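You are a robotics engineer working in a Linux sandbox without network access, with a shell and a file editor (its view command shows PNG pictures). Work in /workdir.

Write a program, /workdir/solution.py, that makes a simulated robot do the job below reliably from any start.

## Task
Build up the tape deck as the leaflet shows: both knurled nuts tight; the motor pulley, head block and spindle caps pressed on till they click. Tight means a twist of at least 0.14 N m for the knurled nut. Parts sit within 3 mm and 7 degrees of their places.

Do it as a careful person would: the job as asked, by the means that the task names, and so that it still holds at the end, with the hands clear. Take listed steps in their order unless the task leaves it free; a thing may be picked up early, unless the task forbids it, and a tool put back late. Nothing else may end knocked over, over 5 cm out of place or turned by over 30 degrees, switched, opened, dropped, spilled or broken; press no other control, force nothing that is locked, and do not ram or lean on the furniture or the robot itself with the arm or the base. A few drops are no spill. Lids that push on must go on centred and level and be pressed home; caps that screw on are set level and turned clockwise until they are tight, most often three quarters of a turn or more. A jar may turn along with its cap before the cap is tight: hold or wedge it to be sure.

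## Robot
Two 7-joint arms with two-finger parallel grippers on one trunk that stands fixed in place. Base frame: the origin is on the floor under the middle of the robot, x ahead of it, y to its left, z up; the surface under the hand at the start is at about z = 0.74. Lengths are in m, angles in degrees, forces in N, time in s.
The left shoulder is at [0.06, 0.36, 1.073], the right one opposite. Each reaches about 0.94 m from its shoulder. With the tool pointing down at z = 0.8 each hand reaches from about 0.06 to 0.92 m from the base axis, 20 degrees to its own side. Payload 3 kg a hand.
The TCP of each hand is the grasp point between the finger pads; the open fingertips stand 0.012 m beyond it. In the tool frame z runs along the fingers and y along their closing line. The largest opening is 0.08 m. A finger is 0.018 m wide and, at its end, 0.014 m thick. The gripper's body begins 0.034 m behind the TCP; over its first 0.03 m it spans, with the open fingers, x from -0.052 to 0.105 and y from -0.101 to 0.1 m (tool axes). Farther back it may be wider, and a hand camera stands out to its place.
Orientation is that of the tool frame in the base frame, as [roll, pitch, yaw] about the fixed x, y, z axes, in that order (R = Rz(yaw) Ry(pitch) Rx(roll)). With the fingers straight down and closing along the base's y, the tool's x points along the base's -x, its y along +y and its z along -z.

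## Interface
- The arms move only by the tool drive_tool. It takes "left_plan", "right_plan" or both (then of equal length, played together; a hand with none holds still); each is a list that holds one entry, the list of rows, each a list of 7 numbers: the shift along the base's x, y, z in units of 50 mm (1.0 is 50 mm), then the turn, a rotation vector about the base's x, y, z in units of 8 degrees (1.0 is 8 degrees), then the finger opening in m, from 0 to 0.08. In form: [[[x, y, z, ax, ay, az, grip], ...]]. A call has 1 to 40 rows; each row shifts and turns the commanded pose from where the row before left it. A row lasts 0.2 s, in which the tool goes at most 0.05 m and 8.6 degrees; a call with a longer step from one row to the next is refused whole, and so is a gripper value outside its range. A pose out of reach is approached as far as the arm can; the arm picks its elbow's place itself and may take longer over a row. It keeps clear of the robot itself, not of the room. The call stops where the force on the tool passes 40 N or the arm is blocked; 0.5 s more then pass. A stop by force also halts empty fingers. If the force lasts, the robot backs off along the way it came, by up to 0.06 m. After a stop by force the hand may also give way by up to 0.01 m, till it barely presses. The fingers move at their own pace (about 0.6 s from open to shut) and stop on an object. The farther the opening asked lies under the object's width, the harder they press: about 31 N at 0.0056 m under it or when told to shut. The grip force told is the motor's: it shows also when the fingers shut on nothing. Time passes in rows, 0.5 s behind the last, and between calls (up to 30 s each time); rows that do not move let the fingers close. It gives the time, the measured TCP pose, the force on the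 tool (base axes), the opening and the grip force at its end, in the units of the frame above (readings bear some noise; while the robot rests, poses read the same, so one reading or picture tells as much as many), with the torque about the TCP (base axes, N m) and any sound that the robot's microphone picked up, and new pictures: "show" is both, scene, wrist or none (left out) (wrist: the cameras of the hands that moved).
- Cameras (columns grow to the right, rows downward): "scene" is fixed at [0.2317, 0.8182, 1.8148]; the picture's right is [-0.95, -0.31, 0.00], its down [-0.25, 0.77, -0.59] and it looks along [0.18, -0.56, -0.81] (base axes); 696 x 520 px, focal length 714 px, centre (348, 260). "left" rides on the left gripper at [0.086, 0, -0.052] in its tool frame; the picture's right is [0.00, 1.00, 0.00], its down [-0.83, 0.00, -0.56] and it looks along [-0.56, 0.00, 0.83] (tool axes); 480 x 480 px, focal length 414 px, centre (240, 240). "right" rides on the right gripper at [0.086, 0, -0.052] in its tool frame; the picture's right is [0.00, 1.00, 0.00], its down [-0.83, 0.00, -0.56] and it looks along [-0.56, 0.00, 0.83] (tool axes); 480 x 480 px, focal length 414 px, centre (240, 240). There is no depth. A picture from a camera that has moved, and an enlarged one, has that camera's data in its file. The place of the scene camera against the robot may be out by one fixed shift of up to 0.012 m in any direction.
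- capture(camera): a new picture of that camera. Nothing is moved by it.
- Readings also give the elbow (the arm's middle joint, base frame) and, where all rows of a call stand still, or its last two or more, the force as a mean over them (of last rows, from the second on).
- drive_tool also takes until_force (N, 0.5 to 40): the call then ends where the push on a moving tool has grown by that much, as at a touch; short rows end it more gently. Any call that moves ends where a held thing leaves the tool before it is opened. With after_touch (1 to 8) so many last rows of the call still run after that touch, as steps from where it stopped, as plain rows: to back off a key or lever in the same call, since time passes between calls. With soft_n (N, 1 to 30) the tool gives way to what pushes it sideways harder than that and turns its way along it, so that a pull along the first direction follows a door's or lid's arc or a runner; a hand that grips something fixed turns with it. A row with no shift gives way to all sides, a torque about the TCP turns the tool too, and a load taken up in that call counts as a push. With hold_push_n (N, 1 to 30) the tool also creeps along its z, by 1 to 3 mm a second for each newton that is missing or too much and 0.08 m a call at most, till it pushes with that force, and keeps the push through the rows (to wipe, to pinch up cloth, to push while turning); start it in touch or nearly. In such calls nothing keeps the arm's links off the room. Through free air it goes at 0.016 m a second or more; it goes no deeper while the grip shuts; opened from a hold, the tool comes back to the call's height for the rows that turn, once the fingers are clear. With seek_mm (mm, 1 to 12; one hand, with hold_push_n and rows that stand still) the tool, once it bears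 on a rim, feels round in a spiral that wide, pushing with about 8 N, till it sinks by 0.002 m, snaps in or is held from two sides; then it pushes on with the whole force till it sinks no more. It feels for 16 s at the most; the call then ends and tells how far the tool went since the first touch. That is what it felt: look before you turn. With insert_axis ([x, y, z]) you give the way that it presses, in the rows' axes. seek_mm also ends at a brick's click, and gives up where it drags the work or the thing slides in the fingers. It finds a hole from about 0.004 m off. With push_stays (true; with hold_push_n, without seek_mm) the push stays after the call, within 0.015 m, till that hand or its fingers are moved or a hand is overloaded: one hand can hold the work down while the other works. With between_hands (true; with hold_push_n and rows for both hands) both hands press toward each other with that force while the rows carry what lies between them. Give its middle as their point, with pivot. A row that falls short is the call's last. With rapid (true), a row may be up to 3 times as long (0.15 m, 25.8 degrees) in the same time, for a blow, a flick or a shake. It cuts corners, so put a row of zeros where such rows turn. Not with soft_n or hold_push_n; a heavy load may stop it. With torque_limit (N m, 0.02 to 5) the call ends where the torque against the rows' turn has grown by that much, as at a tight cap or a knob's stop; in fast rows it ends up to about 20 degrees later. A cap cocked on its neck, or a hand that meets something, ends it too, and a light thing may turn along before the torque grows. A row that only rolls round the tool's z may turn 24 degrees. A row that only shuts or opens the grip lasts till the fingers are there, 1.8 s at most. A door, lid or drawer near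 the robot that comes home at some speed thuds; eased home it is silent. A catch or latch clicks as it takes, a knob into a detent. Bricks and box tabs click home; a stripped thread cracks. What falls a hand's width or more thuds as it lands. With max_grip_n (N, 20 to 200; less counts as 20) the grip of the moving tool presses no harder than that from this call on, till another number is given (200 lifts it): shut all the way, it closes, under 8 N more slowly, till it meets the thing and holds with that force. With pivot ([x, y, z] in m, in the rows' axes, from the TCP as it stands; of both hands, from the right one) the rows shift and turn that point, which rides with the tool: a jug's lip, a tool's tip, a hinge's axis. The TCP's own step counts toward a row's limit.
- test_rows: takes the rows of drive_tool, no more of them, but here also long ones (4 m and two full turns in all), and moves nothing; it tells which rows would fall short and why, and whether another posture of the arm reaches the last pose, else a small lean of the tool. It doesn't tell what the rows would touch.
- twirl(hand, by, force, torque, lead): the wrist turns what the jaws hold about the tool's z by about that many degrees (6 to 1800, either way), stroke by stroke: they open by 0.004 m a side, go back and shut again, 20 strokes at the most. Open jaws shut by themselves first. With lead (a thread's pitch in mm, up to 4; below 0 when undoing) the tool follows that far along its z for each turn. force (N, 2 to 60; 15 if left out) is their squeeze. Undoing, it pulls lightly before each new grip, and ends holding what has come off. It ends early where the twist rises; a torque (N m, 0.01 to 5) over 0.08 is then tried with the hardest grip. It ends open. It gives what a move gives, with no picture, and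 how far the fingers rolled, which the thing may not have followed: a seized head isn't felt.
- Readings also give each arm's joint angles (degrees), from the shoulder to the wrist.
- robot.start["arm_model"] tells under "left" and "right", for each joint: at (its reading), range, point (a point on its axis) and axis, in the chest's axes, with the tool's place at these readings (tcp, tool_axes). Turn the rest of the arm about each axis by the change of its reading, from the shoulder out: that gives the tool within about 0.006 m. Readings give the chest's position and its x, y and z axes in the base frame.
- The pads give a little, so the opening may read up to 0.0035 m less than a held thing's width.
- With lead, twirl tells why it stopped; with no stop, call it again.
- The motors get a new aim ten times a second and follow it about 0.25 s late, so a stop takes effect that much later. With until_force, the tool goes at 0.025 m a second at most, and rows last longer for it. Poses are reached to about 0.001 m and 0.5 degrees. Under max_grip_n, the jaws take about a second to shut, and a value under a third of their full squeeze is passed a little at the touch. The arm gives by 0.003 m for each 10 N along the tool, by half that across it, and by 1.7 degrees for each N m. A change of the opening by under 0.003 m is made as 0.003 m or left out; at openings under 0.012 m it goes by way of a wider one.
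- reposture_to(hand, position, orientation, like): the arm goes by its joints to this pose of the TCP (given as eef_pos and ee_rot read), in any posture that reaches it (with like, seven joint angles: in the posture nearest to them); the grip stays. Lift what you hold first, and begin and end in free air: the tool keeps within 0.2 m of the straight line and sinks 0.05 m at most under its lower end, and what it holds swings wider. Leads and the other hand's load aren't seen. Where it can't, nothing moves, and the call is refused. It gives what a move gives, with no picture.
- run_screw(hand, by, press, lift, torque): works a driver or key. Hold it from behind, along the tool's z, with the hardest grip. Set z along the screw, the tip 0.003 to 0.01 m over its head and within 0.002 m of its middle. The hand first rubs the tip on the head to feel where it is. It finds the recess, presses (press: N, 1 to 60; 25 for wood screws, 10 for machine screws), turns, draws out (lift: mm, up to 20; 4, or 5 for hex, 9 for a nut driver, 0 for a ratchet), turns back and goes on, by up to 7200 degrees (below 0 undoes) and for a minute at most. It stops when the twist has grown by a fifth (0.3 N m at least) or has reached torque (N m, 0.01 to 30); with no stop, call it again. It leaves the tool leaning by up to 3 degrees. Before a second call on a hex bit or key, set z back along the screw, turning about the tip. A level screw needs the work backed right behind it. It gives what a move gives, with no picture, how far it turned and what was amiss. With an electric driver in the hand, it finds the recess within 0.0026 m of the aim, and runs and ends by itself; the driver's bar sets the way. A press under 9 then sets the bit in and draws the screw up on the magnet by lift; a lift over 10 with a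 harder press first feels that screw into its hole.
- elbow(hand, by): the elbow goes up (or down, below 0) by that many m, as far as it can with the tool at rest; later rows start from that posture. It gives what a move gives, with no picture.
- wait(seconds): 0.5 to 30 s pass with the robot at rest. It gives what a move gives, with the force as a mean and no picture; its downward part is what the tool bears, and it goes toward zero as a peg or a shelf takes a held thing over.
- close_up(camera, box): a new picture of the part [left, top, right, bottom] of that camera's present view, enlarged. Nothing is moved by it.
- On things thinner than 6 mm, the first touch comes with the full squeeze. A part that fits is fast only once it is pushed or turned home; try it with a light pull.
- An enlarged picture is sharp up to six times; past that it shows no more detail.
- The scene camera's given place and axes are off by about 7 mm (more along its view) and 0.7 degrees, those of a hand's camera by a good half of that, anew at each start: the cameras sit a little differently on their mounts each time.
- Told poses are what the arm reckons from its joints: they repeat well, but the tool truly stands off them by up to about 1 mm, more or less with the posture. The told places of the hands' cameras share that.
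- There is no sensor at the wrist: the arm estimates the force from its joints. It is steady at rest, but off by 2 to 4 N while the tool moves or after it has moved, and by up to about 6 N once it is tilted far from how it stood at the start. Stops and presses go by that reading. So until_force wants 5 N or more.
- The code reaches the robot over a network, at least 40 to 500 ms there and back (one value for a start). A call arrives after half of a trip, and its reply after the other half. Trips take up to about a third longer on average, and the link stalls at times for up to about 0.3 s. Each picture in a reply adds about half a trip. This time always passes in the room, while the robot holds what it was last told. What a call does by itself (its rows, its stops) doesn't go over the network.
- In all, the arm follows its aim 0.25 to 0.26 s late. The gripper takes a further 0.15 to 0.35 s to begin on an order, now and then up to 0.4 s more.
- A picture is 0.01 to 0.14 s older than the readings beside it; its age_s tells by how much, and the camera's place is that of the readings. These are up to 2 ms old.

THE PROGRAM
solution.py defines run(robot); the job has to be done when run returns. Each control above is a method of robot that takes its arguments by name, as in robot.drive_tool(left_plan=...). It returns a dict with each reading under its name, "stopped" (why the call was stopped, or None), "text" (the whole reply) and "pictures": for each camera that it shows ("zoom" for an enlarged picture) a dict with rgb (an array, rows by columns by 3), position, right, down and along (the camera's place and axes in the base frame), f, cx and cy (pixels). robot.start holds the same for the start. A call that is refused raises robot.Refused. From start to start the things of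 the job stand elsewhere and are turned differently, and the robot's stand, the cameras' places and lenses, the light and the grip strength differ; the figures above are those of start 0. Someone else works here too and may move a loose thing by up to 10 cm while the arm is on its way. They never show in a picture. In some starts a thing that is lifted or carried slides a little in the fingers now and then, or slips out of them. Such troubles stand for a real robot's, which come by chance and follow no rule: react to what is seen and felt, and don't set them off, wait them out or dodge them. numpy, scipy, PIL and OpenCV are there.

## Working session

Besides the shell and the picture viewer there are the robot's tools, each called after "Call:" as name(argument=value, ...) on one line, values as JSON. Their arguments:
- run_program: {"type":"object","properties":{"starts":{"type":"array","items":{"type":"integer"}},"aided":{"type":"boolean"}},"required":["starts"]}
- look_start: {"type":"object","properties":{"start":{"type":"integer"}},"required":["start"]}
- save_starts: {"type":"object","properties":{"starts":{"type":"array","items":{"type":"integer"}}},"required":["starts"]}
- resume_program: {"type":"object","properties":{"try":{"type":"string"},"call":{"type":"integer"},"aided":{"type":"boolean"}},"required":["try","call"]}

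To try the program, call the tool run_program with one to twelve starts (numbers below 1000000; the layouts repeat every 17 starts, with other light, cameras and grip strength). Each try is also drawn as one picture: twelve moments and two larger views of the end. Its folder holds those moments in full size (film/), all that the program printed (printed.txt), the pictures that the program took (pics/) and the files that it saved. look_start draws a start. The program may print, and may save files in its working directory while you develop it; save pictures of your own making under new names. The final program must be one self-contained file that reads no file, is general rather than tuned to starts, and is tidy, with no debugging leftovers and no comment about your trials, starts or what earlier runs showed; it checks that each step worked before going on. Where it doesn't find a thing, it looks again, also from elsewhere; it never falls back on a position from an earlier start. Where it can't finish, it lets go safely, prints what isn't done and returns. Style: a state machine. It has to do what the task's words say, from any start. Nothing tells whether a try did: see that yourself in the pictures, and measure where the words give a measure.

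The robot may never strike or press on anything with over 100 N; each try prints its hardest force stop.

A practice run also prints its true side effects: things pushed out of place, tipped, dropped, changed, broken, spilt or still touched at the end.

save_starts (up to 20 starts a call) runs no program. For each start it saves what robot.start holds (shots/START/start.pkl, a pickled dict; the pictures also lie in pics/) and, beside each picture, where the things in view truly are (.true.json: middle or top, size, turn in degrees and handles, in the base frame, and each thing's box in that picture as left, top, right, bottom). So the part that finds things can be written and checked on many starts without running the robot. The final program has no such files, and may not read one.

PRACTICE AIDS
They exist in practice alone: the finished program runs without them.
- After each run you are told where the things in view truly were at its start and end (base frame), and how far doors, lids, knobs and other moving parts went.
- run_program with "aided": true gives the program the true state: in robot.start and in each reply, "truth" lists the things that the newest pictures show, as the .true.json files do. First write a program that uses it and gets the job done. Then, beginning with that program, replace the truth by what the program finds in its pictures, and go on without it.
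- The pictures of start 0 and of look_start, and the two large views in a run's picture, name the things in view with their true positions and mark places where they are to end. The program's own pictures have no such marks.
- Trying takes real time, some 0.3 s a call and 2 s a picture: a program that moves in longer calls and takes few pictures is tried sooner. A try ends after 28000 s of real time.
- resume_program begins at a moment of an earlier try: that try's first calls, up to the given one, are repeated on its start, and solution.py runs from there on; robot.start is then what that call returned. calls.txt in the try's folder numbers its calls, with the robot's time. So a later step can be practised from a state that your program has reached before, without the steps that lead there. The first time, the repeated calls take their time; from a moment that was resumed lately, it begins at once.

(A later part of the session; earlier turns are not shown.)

```bash
cd /workdir && cat src/d_fit.py src/e_search.py
```

```text
# ---------------------------------------------------------------- fitting shapes to pictures

EDGE_CONTRAST = 0.035
BLACK_LEVEL = 24
MOUNT_FREEDOM = np.r_[3 * MM, 3 * MM, 6 * MM, np.full(3, 0.5 * DEG)]


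@dataclass(eq=False)
class Mount:
    """How a hand's camera truly sits, against where it is told to sit."""
    error: np.ndarray = field(default_factory=frame)


class View:
    """One picture, with the pose of its camera and of the fingers in front of it."""

    def __init__(self, picture, mount, opening):
        self.rgb = np.ascontiguousarray(picture["rgb"])
        self.f, self.middle = picture["f"], np.array([picture["cx"], picture["cy"]]) - 0.5
        u, _, vt = np.linalg.svd(np.c_[picture["right"], picture["down"], picture["along"]])
        self.told = frame(u @ vt, picture["position"])
        self.mount, self.opening = mount, opening
        self._levels = {}

    @property
    def pose(self):
        return self.told @ self.mount.error

    @property
    def tool(self):
        return self.told @ invert(CAMERA)

    @property
    def eye(self):
        return self.pose[:3, 3]

    def project(self, points):
        """Pixels and depths of points in the base frame."""
        local = apply(invert(self.pose), points)
        depth = np.maximum(local[..., 2], 1e-3)
        return self.middle + self.f * local[..., :2] / depth[..., None], depth

    def on_level(self, pixels, height):
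        """Where the rays through these pixels meet a level plane."""
        flat = (np.asarray(pixels, float) - self.middle) / self.f
        rays = np.concatenate([flat, np.ones_like(flat[..., :1])], -1) @ self.pose[:3, :3].T
        return self.eye + rays * (height - self.eye[2]) / rays[..., 2:]

    def inside(self, pixels, border=0.0):
        size = np.array(self.rgb.shape[1::-1]) - 1
        return ((pixels >= border) & (pixels <= size - border)).all(-1)

    def finger_blockers(self):
        return [(FINGER_SHADE, pose) for pose in finger_poses(self.tool, self.opening)]

    def open_to(self, points, blockers=(), fingers=True):
        """Which points are hidden neither by the fingers nor by the blockers, (shape, pose)."""
        shown = np.ones(len(points), bool)
        for shape, pose in [*blockers, *(self.finger_blockers() if fingers else ())]:
            local = invert(pose)
            shown &= ~shape.hides(apply(local, points), apply(local, self.eye))
        return shown

    def mask(self, blockers=()):
        """255 for the pixels that the fingers and the blockers leave free."""
        mask = np.full(self.rgb.shape[:2], 255, np.uint8)
        for shape, pose in [*blockers, *self.finger_blockers()]:
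            for corners in shape.hulls:
                pixels = self.project(apply(pose, corners))[0].clip(-2e4, 2e4)
                cv2.fillConvexPoly(mask, cv2.convexHull(pixels.astype(np.int32)), 0)
        return mask

    def level(self, blur):
        """The picture, blurred by about so many pixels."""
        key = int(round(2 * np.log2(max(blur, 0.7))))
        if key not in self._levels:
            self._levels[key] = cv2.GaussianBlur(self.rgb, (0, 0), 2 ** (key / 2))
        return self._levels[key]

    def forget(self):
        self._levels = {}


def sample(image, pixels):
    return cv2.remap(image, pixels.astype(np.float32), None, cv2.INTER_LINEAR,
                     borderMode=cv2.BORDER_REPLICATE).astype(np.float32)


@dataclass
class Trace:
    """A shape's outline in one view."""
    points: np.ndarray      # in the base frame
    pixels: np.ndarray
    normals: np.ndarray     # across the outline, in the picture
    across: np.ndarray      # the same direction in the base frame
    lengths: np.ndarray     # of outline that each point stands for, in m
    scale: np.ndarray       # m per pixel


def trace(shape, pose, view, blockers=(), fingers=True, border=2.0):
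    points, tangents, lengths = shape.outline(apply(invert(pose), view.eye))
    points, tangents = apply(pose, points), tangents @ pose[:3, :3].T
    pixels, depth = view.project(points)
    across = np.cross(tangents, unit(points - view.eye))
    foreshortening = np.linalg.norm(across, axis=1)
    keep = view.inside(pixels, border) & (foreshortening > 0.15) & (depth > 0.02)
    keep[keep] = view.open_to(points[keep], blockers, fingers)
    across = unit(across[keep])
    flat = across @ view.pose[:3, :2]
    size = np.linalg.norm(flat, axis=1)
    return Trace(points[keep], pixels[keep], flat / size[:, None], across,
                 (lengths * foreshortening)[keep], depth[keep] * size / view.f)


def edges_near(view, line, reach):
    """The three clearest picture edges across each point of a trace: offsets in m, strengths."""
    scale = float(np.median(line.scale))
    step = max(0.6, reach / scale / 9)
    count = max(4, int(np.ceil(reach / scale / step))) + 2
    steps = np.arange(-count, count + 1) * step
    image = view.level(0.8 * step)
    pixels = line.pixels[:, None] + steps[:, None] * line.normals[:, None]
    along = line.normals[:, None, ::-1] * (1, -1) * max(1.3 * step, min(4.0, 0.25 * MM / scale))
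    before, middle, after = (sample(image, pixels + k * along) for k in (-1, 0, 1))
    profile = (before + middle + after) / 3
    rise, brightness = profile[:, 2:] - profile[:, :-2], profile[:, 2:-2] + BLACK_LEVEL
    slope = np.linalg.norm(rise, axis=2)
    left, centre, right = slope[:, :-2], slope[:, 1:-1], slope[:, 2:]
    contrast = np.linalg.norm(rise[:, 1:-1] / brightness, axis=2)
    sideways = np.linalg.norm((after - before)[:, 2:-2] / brightness, axis=2) * step / np.linalg.norm(along[0])
    strength = contrast ** 2 / (contrast ** 2 + EDGE_CONTRAST ** 2 + 4 * sideways ** 2)
    strength *= (centre > left) & (centre >= right) & view.inside(pixels[:, 2:-2])
    offsets = steps[2:-2] + step * 0.5 * (right - left) / np.maximum(2 * centre - left - right, 1e-6)
    best = np.argsort(-strength * (1 + contrast), axis=1)[:, :3]
    strength = np.take_along_axis(strength, best, 1)
    offsets = np.take_along_axis(offsets, best, 1) * (strength > 0)
    return offsets * line.scale[:, None], strength


@dataclass
class Fit:
    pose: np.ndarray
    support: float          # share of the outline that lies on picture edges
    length: float           # of the outline in view, in m
    shifts: np.ndarray      # by which each view would have the thing elsewhere

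    @property
    def evidence(self):
        return (self.support - 0.4) * self.length


def refine(shape, pose, views, reaches, freedom, blockers=(), fingers=True, slack=0.5 * MM,
           pivot=(0, 0, 0), mounts=()):
    """Draws a pose onto the picture edges, searching ever less far (reaches, in m).

    freedom is how far the pose may be off along and about each base axis, turning about
    the pivot; slack is how far the views may disagree with each other. The given camera mounts
    are corrected as well.
    """
    to_shape = frame(None, -np.array(pivot))
    pose = start = pose @ invert(to_shape)
    count = len(views)
    shifts = np.zeros((count, 3))
    first_mount = 6 + 3 * count
    stiffness = np.diag(np.r_[np.asarray(freedom, float), np.full(3 * count, slack),
                              np.tile(MOUNT_FREEDOM, len(mounts))] ** -2.0)
    support = length = 0.0
    for reach in reaches:
        rows = []
        for i, view in enumerate(views):
            line = trace(shape, shifted(pose, shifts[i]) @ to_shape, view, blockers, fingers)
            if len(line.points) < 4:
                continue
            slopes = np.zeros((len(line.points), len(stiffness)))
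            slopes[:, :3] = slopes[:, 6 + 3 * i:9 + 3 * i] = line.across
            slopes[:, 3:6] = np.cross(line.points - pose[:3, 3] - shifts[i], line.across)
            sight = line.points.mean(0) - view.eye
            size_doubt = sight * (0.15 * line.scale[0] + 0.03 * MM) / np.linalg.norm(line.points.std(0))
            stiffness[6 + 3 * i:9 + 3 * i, 6 + 3 * i:9 + 3 * i] = np.linalg.inv(
                slack ** 2 * np.eye(3) + np.outer(size_doubt, size_doubt))
            if view.mount in mounts:
                column = first_mount + 6 * mounts.index(view.mount)
                slopes[:, column:column + 6] = -np.c_[
                    line.across @ view.told[:3, :3],
                    np.cross(line.points - view.eye, line.across) @ view.told[:3, :3]]
            rows.append((slopes, *edges_near(view, line, reach), line.lengths,
                         np.hypot(0.45 * line.scale, 0.1 * MM)))
        if not rows:
            return Fit(pose @ to_shape, 0.0, 0.0, shifts)
        slopes, offsets, strength, lengths, noise = (np.concatenate(part) for part in zip(*rows))
        so_far = np.concatenate([twist_between(start, pose), shifts.ravel(),
                                 *(twist_between(frame(), mount.error) for mount in mounts)])
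        step = np.zeros(len(so_far))
        for width in reach * np.geomspace(0.6, 0.15, 6):
            blur = np.maximum(noise, width)[:, None]
            match = strength * np.exp(-0.5 * ((offsets - (slopes @ step)[:, None]) / blur) ** 2)
            match /= match.sum(1, keepdims=True) + 0.15
            weights = match.sum(1) * lengths / (4 * MM) / blur[:, 0] ** 2
            aims = (match * offsets).sum(1) / np.maximum(match.sum(1), 1e-9)
            step = np.linalg.solve(slopes.T @ (weights[:, None] * slopes) + stiffness,
                                   slopes.T @ (weights * aims) - stiffness @ so_far)
        pose, shifts = nudged(pose, step[:6]), shifts + step[6:first_mount].reshape(-1, 3)
        for mount, twist in zip(mounts, step[first_mount:].reshape(-1, 6)):
            mount.error = nudged(mount.error, twist)
        misses = (offsets - (slopes @ step)[:, None]) / (2 * noise[:, None])
        length = float(lengths.sum())
        support = float((strength * np.exp(-0.5 * misses ** 2)).max(1) @ lengths) / length
    return Fit(pose @ to_shape, support, length, shifts)


# ---------------------------------------------------------------- searching pictures

DIRECTIONS = 12


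class Grid:
    """Square cells over a piece of a level plane."""

    def __init__(self, low, high, cell):
        self.low, self.cell = np.array(low[:2], float), cell
        self.size = tuple(np.round((np.array(high[:2]) - self.low) / cell).astype(int) + 1)

    def index(self, points):
        return np.rint((np.asarray(points)[..., :2] - self.low) / self.cell).astype(int)

    def place(self, index):
        return self.low + np.asarray(index) * self.cell

    def points(self, height):
        x, y = (low + self.cell * np.arange(count) for low, count in zip(self.low, self.size))
        return np.stack(np.broadcast_arrays(x[:, None], y[None, :], height), -1)


def laid_flat(view, grid, height, blockers=()):
    """The view's logarithm laid on a level plane, and which cells it shows."""
    pixels, depth = view.project(grid.points(height))
    blur = 0.5 * grid.cell * view.f / float(np.median(depth))
    return (np.log(sample(view.level(blur), pixels) + BLACK_LEVEL),
            (sample(view.mask(blockers), pixels) > 250) & view.inside(pixels, 1))


def edge_maps(flat, contrast, tolerance):
    """For each direction, how clear an edge across it lies within tolerance cells of each cell."""
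    dx, dy = (cv2.Sobel(flat, cv2.CV_32F, k, 1 - k, scale=0.25) for k in (0, 1))
    xx, xy, yy = (dx * dx).sum(2), (dx * dy).sum(2), (dy * dy).sum(2)
    power = xx + yy
    cosine, sine = (xx - yy) / (power + 1e-9), 2 * xy / (power + 1e-9)
    strength = power / (power + contrast ** 2)
    maps = []
    for angle in np.arange(DIRECTIONS) * 2 * np.pi / DIRECTIONS:
        agreement = np.maximum(cosine * np.cos(angle) + sine * np.sin(angle), 0).astype(np.float32)
        maps.append(cv2.dilate(strength * agreement ** 3, np.ones((2 * tolerance + 1,) * 2)))
    return np.array(maps)


def direction_of(tangents):
    """The number of the edge map for each of these level tangents."""
    across = np.arctan2(tangents[..., 0], -tangents[..., 1])
    return np.rint(across / np.pi * DIRECTIONS).astype(int) % DIRECTIONS


def peaks(values, count, apart):
    """The cells of the highest local peaks."""
    values = values.astype(np.float32)
    cells = np.argwhere(values >= cv2.dilate(values, np.ones((2 * apart + 1,) * 2)))
    return [tuple(cell) for cell in cells[np.argsort(-values[tuple(cells.T)])[:count]]]


def find_figures(views, area, height, strokes, yaws, count):
    """The likeliest poses of a level figure of strokes, (start, end, weight), at that height."""
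    points, tangents, weights = (np.array(column) for column in zip(*(
        (start + s * (end - start), end - start, weight) for start, end, weight in strokes
        for s in spread(0, 1, 15 * MM / np.linalg.norm(end - start)))))
    size = np.linalg.norm(points, axis=1).max()
    grid = Grid(area[0] - size, area[1] + size, 3 * MM)
    maps = np.zeros((DIRECTIONS, *grid.size), np.float32)
    for view in views:
        flat, shown = laid_flat(view, grid, height)
        maps = np.maximum(maps, edge_maps(flat, 0.15, 1) * shown)
    maps -= maps.mean(0)
    border = int(size / grid.cell)
    rows, columns = np.array(grid.size) - 2 * border - 2
    best, best_yaw = np.full((rows, columns), -np.inf), np.zeros((rows, columns))
    for yaw in yaws:
        rotation = turn(yaw * Z)
        cells = np.rint((points @ rotation.T)[:, :2] / grid.cell).astype(int) + border + 1
        score = sum(weight * maps[k, i:i + rows, j:j + columns] for weight, k, (i, j)
                    in zip(weights.astype(np.float32), direction_of(tangents @ rotation.T), cells))
        best_yaw[score > best] = yaw
        best = np.maximum(best, score)
    return [frame(turn(best_yaw[cell] * Z), (*grid.place(np.add(cell, border + 1)), height))
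            for cell in peaks(best, count, 8)]


def find_rectangles(views, area, top, half_sides, count):
    """The likeliest poses of a thing with a rectangular top; each also turned half round."""
    corners = np.array([(1, 1, 0), (-1, 1, 0), (-1, -1, 0), (1, -1, 0)]) * (*half_sides, 0) * MM
    strokes = [(start, end, 1) for start, end in zip(corners, np.roll(corners, 1, 0))]
    return [pose @ frame(turn(yaw * Z)) for pose in find_figures(
        views, area, top, strokes, np.arange(-90, 90, 1.5) * DEG, count) for yaw in (0, np.pi)]


def colour_fit(rgb, ranges):
    """How well these picture values lie within the ranges of a colour, from 0 to 1."""
    red, green, blue = np.moveaxis(np.log(rgb + 12), -1, 0)
    values = np.stack([red - green, green - blue, rgb.mean(-1)], -1)
    outside = np.maximum(np.maximum(ranges[..., 0] - values, values - ranges[..., 1]), 0)
    return np.exp(-0.5 * ((outside / (0.06, 0.08, 22)) ** 2).sum(-1))


def colour_match(shape, pose, view, blockers=(), fingers=True):
    """The sum of colour fits over the skin in view, and the number of points."""
    points, colours = shape.surface(apply(invert(pose), view.eye))
    points = apply(pose, points)
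    pixels = view.project(points)[0]
    shown = view.inside(pixels) & view.open_to(points, blockers, fingers)
    if not shown.any():
        return 0.0, 0
    ranges = np.array([COLOURS[colour] for colour in colours[shown]])
    return colour_fit(sample(view.level(1), pixels[None, shown])[0], ranges).sum(), shown.sum()


def busy_spots(views, grid, height, blockers, count):
    """Places on a level plane where edges of several directions meet."""
    total, seen = np.zeros(grid.size, np.float32), np.zeros(grid.size, np.float32)
    for view in views:
        flat, shown = laid_flat(view, grid, height, blockers)
        shown = cv2.erode(shown.astype(np.uint8), np.ones((5, 5)))
        dx, dy = (cv2.Sobel(flat, cv2.CV_32F, k, 1 - k, scale=0.25) for k in (0, 1))
        xx, xy, yy = (dx * dx).sum(2), (dx * dy).sum(2), (dy * dy).sum(2)
        xx, xy, yy = (cv2.GaussianBlur(shown * part / (xx + yy + 0.2 ** 2), (0, 0), 6 * MM / grid.cell)
                      for part in (xx, xy, yy))
        total += shown * (xx + yy - np.hypot(xx - yy, 2 * xy))
        seen += shown
    busy = cv2.GaussianBlur(total / np.maximum(seen, 1), (0, 0), 2)
    return [grid.place(cell) for cell in peaks(busy, count, int(9 * MM / grid.cell)) if busy[cell] > 0.04]


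@cache
def attitudes(kind):
    """The ways that a kind may lie: rotations, and how high its middle then is."""
    def turned(tips, count):
        return [turn(yaw * Z) @ turn(np.array(tip) * DEG)
                for tip in tips for yaw in np.arange(count) * 2 * np.pi / count]

    if kind in BYSTANDERS:
        rotations = turned([0 * X], 1 if kind.round else 24)
    elif not kind.round:
        rotations = turned([0 * X, 90 * X, -90 * X, 180 * X, 90 * Y, -90 * Y], 24) + turned(
            [27 * X, -27 * X, 27 * Y, -27 * Y], 18)
    elif kind.reversible:
        rotations = turned([0 * X], 1) + turned([35 * X, 60 * X], 10) + turned([90 * X], 24)[:12]
    else:
        rotations = (turned([0 * X, 180 * X], 1) + turned([28 * X, 58 * X, 120 * X, 148 * X], 12)
                     + turned([90 * X], 24))
    rotations = np.array(rotations)
    return rotations, -((kind.shape.edges[:, :3] - kind.middle) @ rotations[:, 2].T).min(0)


@cache
def aspect(kind, polar, azimuth):
    """A fixed number of outline and skin points, about the middle, as seen from that way (degrees)."""
    eye = kind.middle + 0.3 * turn(azimuth * DEG * Z) @ turn(polar * DEG * Y) @ Z
    points, tangents, lengths = kind.shape.outline(eye)
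    lengths = lengths * np.linalg.norm(np.cross(tangents, unit(eye - points)), axis=1)
    chosen = np.searchsorted(np.cumsum(lengths), spread(0, lengths.sum(), lengths.sum() / 48))
    skin, colours = kind.shape.surface(eye)
    some = np.linspace(0, len(skin) - 1, 16).astype(int)
    names = list(COLOURS)
    return (np.r_[points[chosen], skin[some]] - kind.middle, tangents[chosen],
            [names.index(colour) for colour in colours[some]], lengths.sum())


def worth(support, colour):
    """What a mm of outline counts for, when so much of edges and colours agrees."""
    return support * (0.35 + 0.65 * colour) - 0.27


class Patch:
    """The views of the surroundings of a spot, laid flat, to try parts in all attitudes there."""

    def __init__(self, views, spot, radius, ground, blockers):
        self.spot, self.ground, self.level = np.array(spot[:2]), ground, ground + 10 * MM
        self.grid = Grid(self.spot - radius - 65 * MM, self.spot + radius + 65 * MM, MM)
        self.reach = int(radius / MM)
        self.views, self.windows = views, []
        ranges = np.array(list(COLOURS.values()), np.float32)[:, None, None]
        for view in views:
            flat, shown = laid_flat(view, self.grid, self.level, blockers)
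            colours = colour_fit(np.exp(flat[::2, ::2]) - BLACK_LEVEL, ranges).repeat(2, 1).repeat(2, 2)
            maps = np.r_[np.where(shown, edge_maps(flat, 0.14, 1), 0.35),
                         np.where(shown, colours[:, :flat.shape[0], :flat.shape[1]], 0.6)]
            self.windows.append(np.lib.stride_tricks.sliding_window_view(
                (255 * maps).astype(np.uint8), (2 * self.reach + 1,) * 2, (1, 2)))

    def guesses(self, kind, count):
        """The best (worth, pose) for a kind of part, each in another attitude."""
        rotations, heights = attitudes(kind)
        middles = np.c_[np.tile(self.spot, (len(heights), 1)), self.ground + heights]
        total = 0.0
        for view, windows in zip(self.views, self.windows):
            sight = np.einsum("hji,hj->hi", rotations, unit(view.eye - middles))
            polar = np.rint(np.arccos(sight[:, 2].clip(-1, 1)) / (10 * DEG)).astype(int) * 10
            azimuth = np.arctan2(sight[:, 1], sight[:, 0])
            spin = Rotation.from_rotvec((azimuth * kind.round)[:, None] * Z).as_matrix()
            azimuth = np.rint(azimuth / (20 * DEG)).astype(int) * 20 * (not kind.round)
            points, tangents, colours, lengths = (
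                np.array(column) for column in zip(*map(partial(aspect, kind), polar, azimuth)))
            to_base = (rotations @ spin).transpose(0, 2, 1)
            rays, tangents = points @ to_base + middles[:, None] - view.eye, tangents @ to_base
            rays = rays / rays[..., 2:]
            tangents = tangents - rays[:, :tangents.shape[1]] * tangents[..., 2:]
            cells = self.grid.index(view.eye + rays * (self.level - view.eye[2])) - self.reach
            cells = cells.clip(0, windows.shape[1] - 1)
            found = windows[np.c_[direction_of(tangents), DIRECTIONS + colours], cells[..., 0], cells[..., 1]]
            support, colour = (part.sum(1, dtype=np.uint16) / np.float32(255 * part.shape[1])
                               for part in np.split(found, [tangents.shape[1]], 1))
            total = total + worth(support, colour) * np.sqrt(lengths)[:, None, None]
        best = total.reshape(len(total), -1).max(1) / len(self.views)
        guesses = []
        for i in np.argsort(-best)[:count]:
            offset = (np.array(np.unravel_index(total[i].argmax(), total[i].shape)) - self.reach) * MM
            guesses.append((best[i], frame(rotations[i], middles[i] + (*offset, 0) - rotations[i] @ kind.middle)))
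        return guesses


@dataclass(eq=False)
class Sighting:
    kind: Kind
    pose: np.ndarray
    support: float = 0.0
    colour: float = 0.0
    length: float = 0.0     # of its outline in one view

    @property
    def middle(self):
        return apply(self.pose, self.kind.middle)

    @property
    def worth(self):
        return worth(self.support, self.colour) * np.sqrt(self.length)


def examine(kind, pose, views, blockers, freedom, reaches=(3, 2, 1.3, 0.9)):
    """Fits a part to the views, turning it about its middle, and judges the result."""
    fit = refine(kind.shape, pose, views, np.array(reaches) * MM, freedom, blockers,
                 slack=0.6 * MM, pivot=kind.middle)
    matched, count = np.sum([colour_match(kind.shape, shifted(fit.pose, shift), view, blockers)
                             for view, shift in zip(views, fit.shifts)], 0)
    return Sighting(kind, fit.pose, fit.support, matched / max(count, 1), fit.length / len(views))


def views_of(place, views, blockers, count):
    """The nearest views that show the place and what is close around it."""
    around = place + 9 * MM * np.r_[np.eye(3), -np.eye(3)[:2]]
    shown = [(view.inside(view.project(around)[0], 4) & view.open_to(around, blockers)).mean() for view in views]
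    order = sorted(range(len(views)), key=lambda i: (-shown[i], np.linalg.norm(views[i].eye - place)))
    return [views[i] for i in order[:count] if shown[i] >= max(0.4, max(shown) - 0.3)]


def recognise(kinds, views, spot, radius, ground, blockers, tries):
    """Sightings of these kinds around a spot, the best first."""
    views = views_of(np.r_[spot[:2], ground + 8 * MM], views, blockers, 3)
    if not views:
        return []
    patch = Patch(views, spot, radius, ground, blockers)
    guesses = sorted(((score, kind, pose) for kind in kinds for score, pose in patch.guesses(kind, tries[1])),
                     key=lambda guess: -guess[0])
    freedom = np.r_[np.full(3, 4 * MM), np.full(3, 12 * DEG)]
    sightings = [examine(kind, pose, views, blockers, freedom)
                 for score, kind, pose in guesses[:tries[0]] if score > 0.02]
    return sorted(sightings, key=lambda sighting: -sighting.worth)
```

```bash
cd /workdir && cat src/g_arm.py dev.py solution.py; for f in t7.py t19.py t20.py t17.py; do echo "#### $f"; cat $f; done
```

```text
# ---------------------------------------------------------------- the arms

DOWN = np.diag([-1.0, 1.0, -1.0])
OPEN = 0.08


class Setback(Exception):
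    """A step did not work out as planned."""


class PartLost(Setback):
    """The part is no longer in the fingers."""


def tool_rotation(yaw, lean=0.0):
    """Fingers down, turned by yaw; a positive lean lifts the camera."""
    return turn(yaw * Z) @ turn(lean * Y) @ DOWN


def split_rotation(rotation):
    """A tool rotation as a level rotation vector that tips it, and its yaw before that."""
    tip = turn_between(-Z, rotation[:, 2])
    return turn_vector(tip), yaw_of(tip.T @ rotation @ DOWN)


def leg(start, end, pace, extra_turns=0):
    """Poses, one a row, on the straight way from start to end, easing in and out."""
    (tip0, yaw0), (tip1, yaw1) = split_rotation(start[:3, :3]), split_rotation(end[:3, :3])
    swing = wrap(yaw1 - yaw0) + 2 * np.pi * extra_turns
    shift = end[:3, 3] - start[:3, 3]
    angle = np.hypot(swing, np.linalg.norm(tip1 - tip0))
    count = max(1, int(np.ceil(max(np.linalg.norm(shift) / pace, angle / (7 * DEG)) - 1e-6)))
    steps = np.ones(count) if count < 3 else np.r_[0.5, np.ones(count - 1), 0.5]
    return [frame(turn(tip0 + s * (tip1 - tip0)) @ tool_rotation(yaw0 + s * swing),
                  start[:3, 3] + s * shift) for s in np.cumsum(steps) / steps.sum()]


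class Kinematics:
    """An arm's joints, from the model that the robot gives."""

    def __init__(self, model, chest):
        self.zero = np.radians(model["at"])
        self.low, self.high = np.radians(model["range"]).T
        self.axes, self.points = unit(model["axis"]), np.array(model["point"]) + chest
        self.skews = np.array([np.cross(np.eye(3), axis) for axis in self.axes])
        self.tool = frame(Rotation.from_matrix(np.array(model["tool_axes"]).T).as_matrix(),
                          np.array(model["tcp"]) + chest)
        self.shoulder = self.points[0]

    def forward(self, angles):
        """The tool's pose, and the axis and a point of every joint."""
        change = (angles - self.zero)[:, None, None]
        turns = np.eye(3) + np.sin(change) * self.skews + (1 - np.cos(change)) * self.skews @ self.skews
        rotation, place = np.eye(3), np.zeros(3)
        axes, points = np.zeros((7, 3)), np.zeros((7, 3))
        for i in range(7):
            axes[i], points[i] = rotation @ self.axes[i], rotation @ self.points[i] + place
            rotation = rotation @ turns[i]
            place = points[i] - rotation @ self.points[i]
        return frame(rotation, place) @ self.tool, axes, points

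    def solve(self, goal, angles, rounds=25):
        """Joint angles near the given ones for this pose, well within their ranges, or None."""
        margin = np.array([10, 8, 10, 16, 12, 14, 10]) * DEG
        for attempt in range(rounds):
            pose, axes, points = self.forward(angles)
            miss = np.r_[goal[:3, 3] - pose[:3, 3],
                         0.2 * cv2.Rodrigues(goal[:3, :3] @ pose[:3, :3].T)[0].ravel()]
            if attempt and np.linalg.norm(miss) < 1.5 * MM:
                within = (angles > self.low + margin) & (angles < self.high - margin)
                return angles if within.all() else None
            jacobian = np.r_[np.cross(axes, pose[:3, 3] - points).T, 0.2 * axes.T]
            inverse = jacobian.T @ np.linalg.inv(jacobian @ jacobian.T + 2e-4 * np.eye(6))
            rest = np.zeros(7)
            rest[2] = -0.2 * angles[2] * (attempt < rounds // 3)
            step = inverse @ (miss - jacobian @ rest) + rest
            angles = angles + step * min(1, 0.5 / max(np.abs(step).max(), 1e-9))
        return None

    def posture(self, goal):
        """Joint angles for this pose with the elbow up, or None."""
        offset, home = goal[:3, 3] - self.shoulder, self.tool[:3, 3] - self.shoulder
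        if np.linalg.norm(offset - 0.1 * goal[:3, 2]) > 0.86:
            return None
        swing = wrap(np.arctan2(offset[1], offset[0]) - np.arctan2(home[1], home[0]))
        roll = split_rotation(goal[:3, :3])[1] - split_rotation(self.tool[:3, :3])[1] - swing
        middle = (self.low[6] + self.high[6]) / 2
        angles = self.zero.copy()
        angles[0] += swing * self.axes[0, 2]
        angles[6] = middle + wrap(angles[6] + roll * self.axes[6, 2] - middle)
        return self.solve(goal, angles)

    def follow(self, poses, angles):
        """Joint angles along these poses, or None where the arm would fall short."""
        trail = []
        for pose in poses:
            angles = self.solve(pose, angles, rounds=9)
            if angles is None:
                return None
            trail.append(angles)
        return trail


class Arm:
    """One arm with its hand camera. aim is the pose that it was last told to hold."""

    def __init__(self, robot, hand):
        self.robot, self.hand, self.reply = robot, hand, robot.start
        self.joints = Kinematics(robot.start["arm_model"][hand], np.array(robot.start["chest position"]))
        self.side = 1 if hand == "left" else -1
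        self.mount = Mount()
        self.grip = OPEN
        self.aim = self.measured

    def read(self, name):
        return self.reply[f"{self.hand}_{name}"]

    @property
    def measured(self):
        return frame(Rotation.from_euler("xyz", self.read("ee_rot"), degrees=True).as_matrix(),
                     self.read("eef_pos"))

    @property
    def angles(self):
        return np.radians(self.read("joint angles"))

    @property
    def opening(self):
        return self.read("grip_width")

    def drive(self, poses, **options):
        """Plays one row for each pose. Tells why the robot stopped early, if it did."""
        for first in range(0, len(poses), 40):
            rows = []
            for pose in poses[first:first + 40]:
                twist = twist_between(self.aim, pose)
                rows.append([*map(float, np.r_[twist[:3] / 0.05, twist[3:] / (8 * DEG)]), float(self.grip)])
                self.aim = pose
            self.reply = self.robot.drive_tool(**{f"{self.hand}_plan": [rows]}, **options)
            if self.reply["stopped"]:
                self.aim = self.measured
                return self.reply["stopped"]
        return None

    def view(self, picture):
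        return View(picture, self.mount, self.opening)

    def capture(self):
        return self.view(self.robot.capture(camera=self.hand)["pictures"][self.hand])

    def close_up(self, box):
        return self.robot.close_up(camera=self.hand, box=[int(v) for v in box])["pictures"]["zoom"]

    def capture_fine(self):
        """The whole view at twice the sharpness, put together from four enlarged pictures."""
        whole = self.robot.capture(camera=self.hand)["pictures"][self.hand]
        size = whole["rgb"].shape[0]
        half, rgb = size // 2, np.zeros((2 * size, 2 * size, 3), np.uint8)
        for left, top in ((0, 0), (half, 0), (0, half), (half, half)):
            tile = self.close_up((left, top, left + half, top + half))["rgb"]
            tile = cv2.resize(tile, (size, size))
            rgb[2 * top:2 * top + size, 2 * left:2 * left + size] = match_tones(
                tile, whole["rgb"][top:top + half, left:left + half])
        return self.view({**whole, "rgb": rgb, **{key: 2 * whole[key] for key in ("f", "cx", "cy")}})


def match_tones(tile, reference):
    """The tile with the exposure of the reference picture."""
    ours, theirs = (cv2.resize(image, (60, 60), interpolation=cv2.INTER_AREA).astype(float)
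                    for image in (tile, reference))
    usable = (np.maximum(ours, theirs) < 235) & (ours > 20)
    gain = np.median(theirs[usable] / ours[usable]) if usable.sum() > 50 else 1.0
    return np.clip(tile * gain, 0, 255).astype(np.uint8)


"""dev helpers: loads src/*.py into one namespace"""
import glob,os,pickle,sys,json,time
SRC=sorted(glob.glob('/workdir/src/*.py'))
for _f in SRC: exec(compile(open(_f).read(),_f,'exec'),globals())
from PIL import Image
from mont import mont
np.set_printoptions(precision=2,suppress=True,linewidth=200)
def overlay(view,items,box=None,scale=1,fingers=True,gamma=1.0,blockers=()):
    im=view.rgb
    if gamma!=1: im=(255*(im/255.)**gamma).astype(np.uint8)
    x0=y0=0
    if box is not None:
        x0,y0,x1,y1=[int(v) for v in box]; x0=max(x0,0); y0=max(y0,0); im=im[y0:y1,x0:x1]
    im=cv2.resize(im,None,fx=scale,fy=scale,interpolation=cv2.INTER_CUBIC)
    for k,(shape,pose) in enumerate(items):
        t=trace(shape,pose,view,blockers,fingers)
        for p,n in zip((t.pixels-(x0,y0)+0.5)*scale-0.5,t.normals):
            d=np.array([n[1],-n[0]])*1.5
            cv2.line(im,tuple(((p-d)*16).astype(int)),tuple(((p+d)*16).astype(int)),[(0,255,0),(255,0,255),(0,255,255)][k%3],1,cv2.LINE_AA,4)
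    return im
def crop_overlay(view,items,P,half,size=320,**k):
    uv,d=view.project(np.array(P)); h=half*view.f/d
    im=overlay(view,items,[uv[0]-h,uv[1]-h,uv[0]+h,uv[1]+h],size/(2*h),**k)
    return im[:size,:size]
from scipy.spatial import cKDTree
def fitparams(build,p0,obs,reaches,sig=1.0,fingers=True,fixed=(),free=[.01]*3+[.05]*3,blockers=None,verbose=True):
    """obs: list of [views(list), pose]; each has its own free pose. returns params"""
    names=[k for k in p0 if k not in fixed]; p=dict(p0); n=len(names)
    for reach in reaches:
        S=build(p); Sd=[build({**p,k:p[k]+0.003}) for k in names]
        H=np.eye(n)/sig**2; g=-np.array([p[k]-p0[k] for k in names])/sig**2; sup=[]
        for o in obs:
            f=refine(S,o[1],o[0],[reach,reach],free,fingers=fingers); o[1]=f.pose; sup.append(f.support)
            A=[];B=[];W=[];R=[]
            for vi,v in enumerate(o[0]):
                T=shifted(o[1],f.shifts[vi])
                t=trace(S,T,v,(),fingers)
                if len(t.points)<4: continue
                off,st=edges_near(v,t,reach)
                blur=np.maximum(np.hypot(0.45*t.scale,0.06*MM),0.3*reach)[:,None]
                m=st*np.exp(-0.5*(off/blur)**2); m/=m.sum(1,keepdims=True)+0.15
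                r=(m*off).sum(1)/np.maximum(m.sum(1),1e-9)
                J=np.zeros((len(r),n)); eye=apply(invert(T),v.eye)
                for j,s in enumerate(Sd):
                    q=apply(T,s.outline(eye)[0]); d,i=cKDTree(q).query(t.points)
                    J[:,j]=((q[i]-t.points)*t.across).sum(1)/0.003*(d<0.02*MM)
                Bp=np.zeros((len(r),6+3*len(o[0]))); Bp[:,:3]=t.across; Bp[:,3:6]=np.cross(t.points-T[:3,3],t.across); Bp[:,6+3*vi:9+3*vi]=t.across
                A.append(J);B.append(Bp);W.append(m.sum(1)*t.lengths/(4*MM)/blur[:,0]**2);R.append(r)
            A,B,W,R=[np.concatenate(x) for x in (A,B,W,R)]
            Hb=B.T@(W[:,None]*B)+np.diag(np.r_[free,[0.5*MM if len(o[0])>1 else 1e-6]*3*len(o[0])]**-2.); K=np.linalg.solve(Hb,B.T@(W[:,None]*A))
            H+=A.T@(W[:,None]*A)-(A.T@(W[:,None]*B))@K; g+=A.T@(W*R)-K.T@(B.T@(W*R))
        d=np.linalg.solve(H,g)
        for k,x in zip(names,d): p[k]+=x
    sd=np.sqrt(np.diag(np.linalg.inv(H)))
    if verbose: print('support',np.round(np.mean(sup),3),' '.join(f'{k}={p[k]:.2f}' + (f'({s:.1f})' if s>0.3 else '') for k,s in zip(names,sd)))
    return p
def load_survey(path):
    d=pickle.load(open(path,'rb')); M={h:Mount() for h in HANDS}; out=[]
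    for e in d['views']:
        T=e['told']; v=View(dict(rgb=e['rgb'],f=e['f'],cx=e['middle'][0]+.5,cy=e['middle'][1]+.5,right=T[:3,0],down=T[:3,1],along=T[:3,2],position=T[:3,3]),M[e['hand']],e['opening'])
        v.tag,v.hand,v.e=e['tag'],e['hand'],e; out.append(v)
    return out,d['truth'],M
def layout(L):
    V,truth,M=load_survey(f'/workdir/data/L{L}.pkl'); c=pickle.load(open('/workdir/data/calib.pkl','rb'))[L]
    for h in M: M[h].error=c['mounts'][h]
    return V,truth,c['deck']
def seeing(V,P,border=40):
    P=np.array([P]); return [v for v in V if v.inside(v.project(P)[0],border)[0] and v.open_to(P)[0]]
KIND={'brass flywheel':FLYWHEEL,'idler wheel':IDLER,'reel table':REEL,'guide roller':GUIDE,'spindle cap':CAP,'pinch roller':PINCH,'motor pulley':PULLEY,'knurled nut':NUT,'head block':HEAD,'head plate':PLATE}
import sys; sys.path.insert(0,'/workdir')
from dev import *
def run(robot):
    A={h:Arm(robot,h) for h in HANDS}; D=[]; truth={}
    def note(r):
        for t in r.get('truth',[]): truth[(t['name'],tuple(t['centre']))]=t
    note(robot.start)
    def go(a,goal):
        for k in (0,1,-1):
            L=leg(a.aim,goal,0.045,k); tr=a.joints.follow(L,a.angles)
            if tr: break
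        else: print('NO PATH',a.hand,goal[:3,3]); return False
        s=a.drive(L)
        if s: print(s)
        a.pred=tr[-1]
        return True
    def snap(a,tag):
        v=a.capture_fine(); note(robot.capture(camera=a.hand)) if tag=='survey' else 0
        D.append(dict(tag=tag,hand=a.hand,rgb=v.rgb,told=v.told,f=v.f,middle=v.middle,opening=v.opening,aim=a.aim,measured=a.measured,q=a.angles,pred=a.pred))
    def cam(p,yaw,lean):
        R=tool_rotation(yaw,lean); return frame(R,np.array(p)-R@CAMERA[:3,3])
    park=lambda a:go(a,frame(DOWN,(0.32,a.side*0.52,1.12)))
    for a in A.values(): go(a,shifted(a.aim,(-0.05,0,1.1-a.aim[2,3])))
    park(A['left'])
    deck=[t for t in truth.values() if t['name']=='tape deck'][0]; C=np.array(deck['centre'])
    for h,ys in (('right',(-0.33,-0.10)),('left',(0.38,0.14))):
        a=A[h]
        for x,y,lean in ((0.40,ys[0],34.2),(0.56,ys[0],17),(0.56,ys[1],17),(0.40,ys[1],34.2)):
            if go(a,cam((x,y,1.17),0,lean*DEG)): snap(a,'survey')
        off=C-a.joints.shoulder; az=np.arctan2(off[1],off[0])
        for yaw,lean in ((-65,0),(0,-12),(65,0)):
            R=tool_rotation(az+yaw*DEG,lean*DEG)
            if go(a,cam(C-0.36*R@CAMERA[:3,2],az+yaw*DEG,lean*DEG)): snap(a,'calib')
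        go(a,frame(DOWN,a.aim[:3,3]*[1,1,0]+[-0.03,0,1.1]))
        park(a)
    pickle.dump(dict(views=D,truth=list(truth.values())),open('survey.pkl','wb'))
#### t7.py
from dev import *
AREA=np.array([[0.2,-0.55],[0.95,0.62]])
out={}
for L in range(17):
    V,truth,M=load_survey(f'data/L{L}.pkl')
    S=[v for v in V if v.tag=='survey']
    t=[t for t in truth if t['name']=='tape deck'][0]
    t0=time.time()
    C=find_rectangles(S,AREA,0.776,(0.1256,0.0842),4)
    t1=time.time()
    best=None
    res=[]
    for k,c in enumerate(C):
        for flip in (0,np.pi):
            P=shifted(c,-0.036*Z)@frame(turn(flip*Z))
            f=refine(DECK,P,S,np.array([7,4,2,1])*MM,[.01,.01,.002,1e-4,1e-4,.03],slack=4*MM)
            res.append((f.support,k,f))
    res.sort(key=lambda r:-r[0]); f=res[0][2]
    t2=time.time()
    f.pose[2,3]=0.7407; g=refine(DECK,f.pose,V,np.array([10,7,5,3,2,1.5,1,1,.7])*MM,[.01,.01,.0004,1e-4,1e-4,.03],slack=0.7*MM,mounts=list(M.values()))
    t3=time.time()
    print(L,'sup %.2f'%g.support,(g.pose[:3,3]-np.r_[t['centre'][:2],0.74])*1e3,round(wrap(yaw_of(g.pose)-t['yaw']*DEG)/DEG,1),'shift %.2f'%(np.abs(g.shifts).max()*1e3),'t %.1f %.1f %.1f'%(t1-t0,t2-t1,t3-t2))
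    out[L]=dict(deck=g.pose,mounts={h:m.error for h,m in M.items()})
pickle.dump(out,open('data/calib.pkl','wb'))
#### t19.py
from dev import *
labels=pickle.load(open('data/labels.pkl','rb')); boards=pickle.load(open('data/boards.pkl','rb'))
FIX={}
for L in range(17):
    V,truth,deck=layout(L); z=deck[2,3]
    S=[v for v in V if v.tag=='survey']
    strokes=[(-.21*Y,.21*Y,1),(.22*Y,.28*Y,-1.5),(-.28*Y,-.22*Y,-1.5)]
    C=find_figures(S,np.array([[deck[0,3]+0.08,deck[1,3]-0.2],[1.05,deck[1,3]+0.2]]),z,strokes,np.arange(-30,30,1)*DEG,4)
    leaf=max([refine(LEAFLET,c@LEAFLET_LEAN,S,np.array([12,6,3,2,1.5])*MM,[.01,.02,.0005,.02,.02,.03],[(DECK,deck)],slack=0.7*MM) for c in C],key=lambda f:f.support).pose
    C=find_rectangles(S,np.array([[0.3,-0.5],[0.85,0.6]]),z+.027,(98,22),4)
    R=[refine(PLATE.shape,shifted(c,-0.005*Z),S,np.array([5,3,2,1])*MM,[.01,.01,.003,.03,.03,.03],[(DECK,deck)],slack=0.7*MM) for c in C]
    plate=max(R,key=lambda f:f.support).pose
    bl=[(DECK,deck),(LEAFLET,leaf),(PLATE.shape,plate)]
    b=boards[L]
    if abs(b[0][1,3]-b[1][1,3])<0.2:
        t=[t for t in truth if t['name']=='wheel board'][0]; b=[frame(turn(Z*(t['yaw']+90)*DEG),(*t['centre'][:2],z)),b[1]]
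    FIX[L]=dict(leaf=leaf,plate=plate,boards=b)
    t0=time.time()
    g=Grid((min(b[0][0,3],b[1][0,3])-0.26,b[0][1,3]-0.32),(max(b[0][0,3],b[1][0,3])+0.32,b[1][1,3]+0.2),1.5*MM)
    spots=np.array(busy_spots(S,g,z+0.015,bl,200))
    rank=[]
    for o in labels[L]:
        if o['name']=='head plate': continue
        d=np.linalg.norm(spots-o['truth']['centre'][:2],axis=1); ok=np.where(d<0.012)[0]
        rank.append((int(ok[0]) if len(ok) else (o['name'][:5],round(d.min()*1e3))))
    print(L,sorted([round(r.support,2) for r in R])[::-1][:3],len(spots),rank,'t %.1f'%(time.time()-t0))
pickle.dump(FIX,open('data/fix.pkl','wb'))
#### t20.py
from dev import *
labels=pickle.load(open('data/labels.pkl','rb')); FIX=pickle.load(open('data/fix.pkl','rb'))
def att_err(k,A,B):
    if not k.round: return np.linalg.norm(turn_vector(A[:3,:3].T@B[:3,:3]))/DEG
    a=angle_between(A[:3,2],B[:3,2])/DEG
    return min(a,180-a) if k.reversible else a
for L in map(int,sys.argv[1:]):
    V,truth,deck=layout(L); z=deck[2,3]; F=FIX[L]; b=F['boards']
    S=[v for v in V if v.tag=='survey']
    bl=[(DECK,deck),(LEAFLET,F['leaf']),(PLATE.shape,F['plate'])]
    t0=time.time()
    g=Grid((min(b[0][0,3],b[1][0,3])-0.26,b[0][1,3]-0.32),(max(b[0][0,3],b[1][0,3])+0.32,b[1][1,3]+0.2),1.5*MM)
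    spots=busy_spots(S,g,z+0.015,bl,45); found=[]
    for sp in spots:
        if any(np.linalg.norm(s.middle[:2]-sp)<s.kind.radius+0.004 and s.worth>0.1 for s in found): continue
        on=any((np.abs(apply(invert(B),(*sp,z))[:2])<(0.155,0.085)).all() for B in b)
        r=recognise(SMALL_KINDS+BYSTANDERS,V,sp,20*MM,z+0.01*on,bl,(6,2))
        if r: r[0].alt=[s for s in r if s.kind is not r[0].kind][:1]; found.append(r[0])
    found.sort(key=lambda s:-s.worth); keep=[]
    for s in found:
        if all(np.linalg.norm(s.middle-o.middle)>0.6*(s.kind.radius+o.kind.radius) for o in keep): keep.append(s)
    txt=[]; used=[]
    for o in labels[L]:
        k=KIND[o['name']]
        if k is PLATE: continue
        c=np.array(o['truth']['centre']); s=min(keep,key=lambda s:np.linalg.norm(s.middle-c)); d=np.linalg.norm(s.middle-c)
        used.append(s); e=att_err(k,s.pose,o['pose'])
        txt.append('%s:%d'%(k.name[:3],s.worth*1e3)+('' if s.kind is k and d<0.005 and e<15 else '(!%s d%d a%d)'%(s.kind.name[:3],d*1e3,e))+''.join('/%s%d'%(a.kind.name[:3],a.worth*1e3) for a in s.alt if a.worth>0.7*s.worth))
    print(L,' '.join(txt),'| false',['%s:%d'%(s.kind.name[:3],s.worth*1e3) for s in keep if s not in used][:5],'t %.1f'%(time.time()-t0),flush=True)
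#### t17.py
from dev import *
AREA=np.array([[0.2,-0.55],[0.95,0.62]])
BOARD=Shape(3).block((-155,-85,0),(155,85,10))
acc={0:[],1:[]}; leaf=[]; out={}
for L in range(17):
    V,truth,deck=layout(L)
    S=[v for v in V if v.tag=='survey']
    C=find_rectangles(S,AREA,0.7507,(0.155,0.085),5)
    F=[refine(BOARD,shifted(frame(turn(Z*(wrap(2*yaw_of(c))/2)),c[:3,3]),-0.01*Z),S,np.array([5,3,2,1,1])*MM,[.01,.01,.0005,1e-4,1e-4,.03],[(DECK,deck)],slack=0.7*MM) for c in C]
    print(L,[round(f.support,2) for f in F],end=' ')
    F=sorted(sorted(F,key=lambda f:-f.support)[:2],key=lambda f:f.pose[1,3]); out[L]=[f.pose for f in F]
    for k,f in enumerate(F):
        t=[t for t in truth if t['name']==('wheel board','deck parts board')[k]][0]
        print((f.pose[:3,3]-t['centre'])[:2]*1e3,round(yaw_of(f.pose)/DEG-90-t['yaw'],1),end=' ')
        g=Grid((-0.16,-0.09),(0.16,0.09),0.0004); P=apply(f.pose,g.points(0.0135))
        best=np.full(g.size,9.); im=np.zeros((*g.size,3))
        for v in S:
            px,d=v.project(P); ok=v.inside(px)&(sample(v.clear,px)>.99); dist=np.linalg.norm(P-v.eye,axis=-1); m=ok&(dist<best)
            im[m]=sample(v.rgb,px)[m]; best[m]=dist[m]
        acc[k].append((im/np.median(im[...,1])*150).astype(np.float32))
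    print()
    for t in truth:
        if t['name']=='tape deck leaflet' and L in (0,10,16):
            T=frame(turn(Z*(t['yaw']+90)*DEG),(*t['centre'][:2],0.7407))@frame(turn(Y*32*DEG),(-0.0965,0,0))
            g=Grid((-0.23,-0.02),(0.23,0.33),0.0009); q=g.points(0); P=apply(T,q[...,[2,0,1]])
            v=min(S,key=lambda v:np.linalg.norm(v.eye-apply(T,(-0.35,0,0.1))))
            leaf.append(sample(v.rgb,v.project(P)[0]).transpose(1,0,2)[::-1,::-1].astype(np.uint8))
pickle.dump(out,open('data/boards.pkl','wb'))
a=np.hstack([np.clip(np.median(acc[k],0),0,255).astype(np.uint8).transpose(1,0,2)[::-1] for k in (0,1)]); b=np.hstack(leaf)
W=np.zeros((a.shape[0]+b.shape[0],a.shape[1],3),np.uint8); W[:a.shape[0]]=a; W[a.shape[0]:,:b.shape[1]]=b
Image.fromarray(W).save('v/a.png')
```

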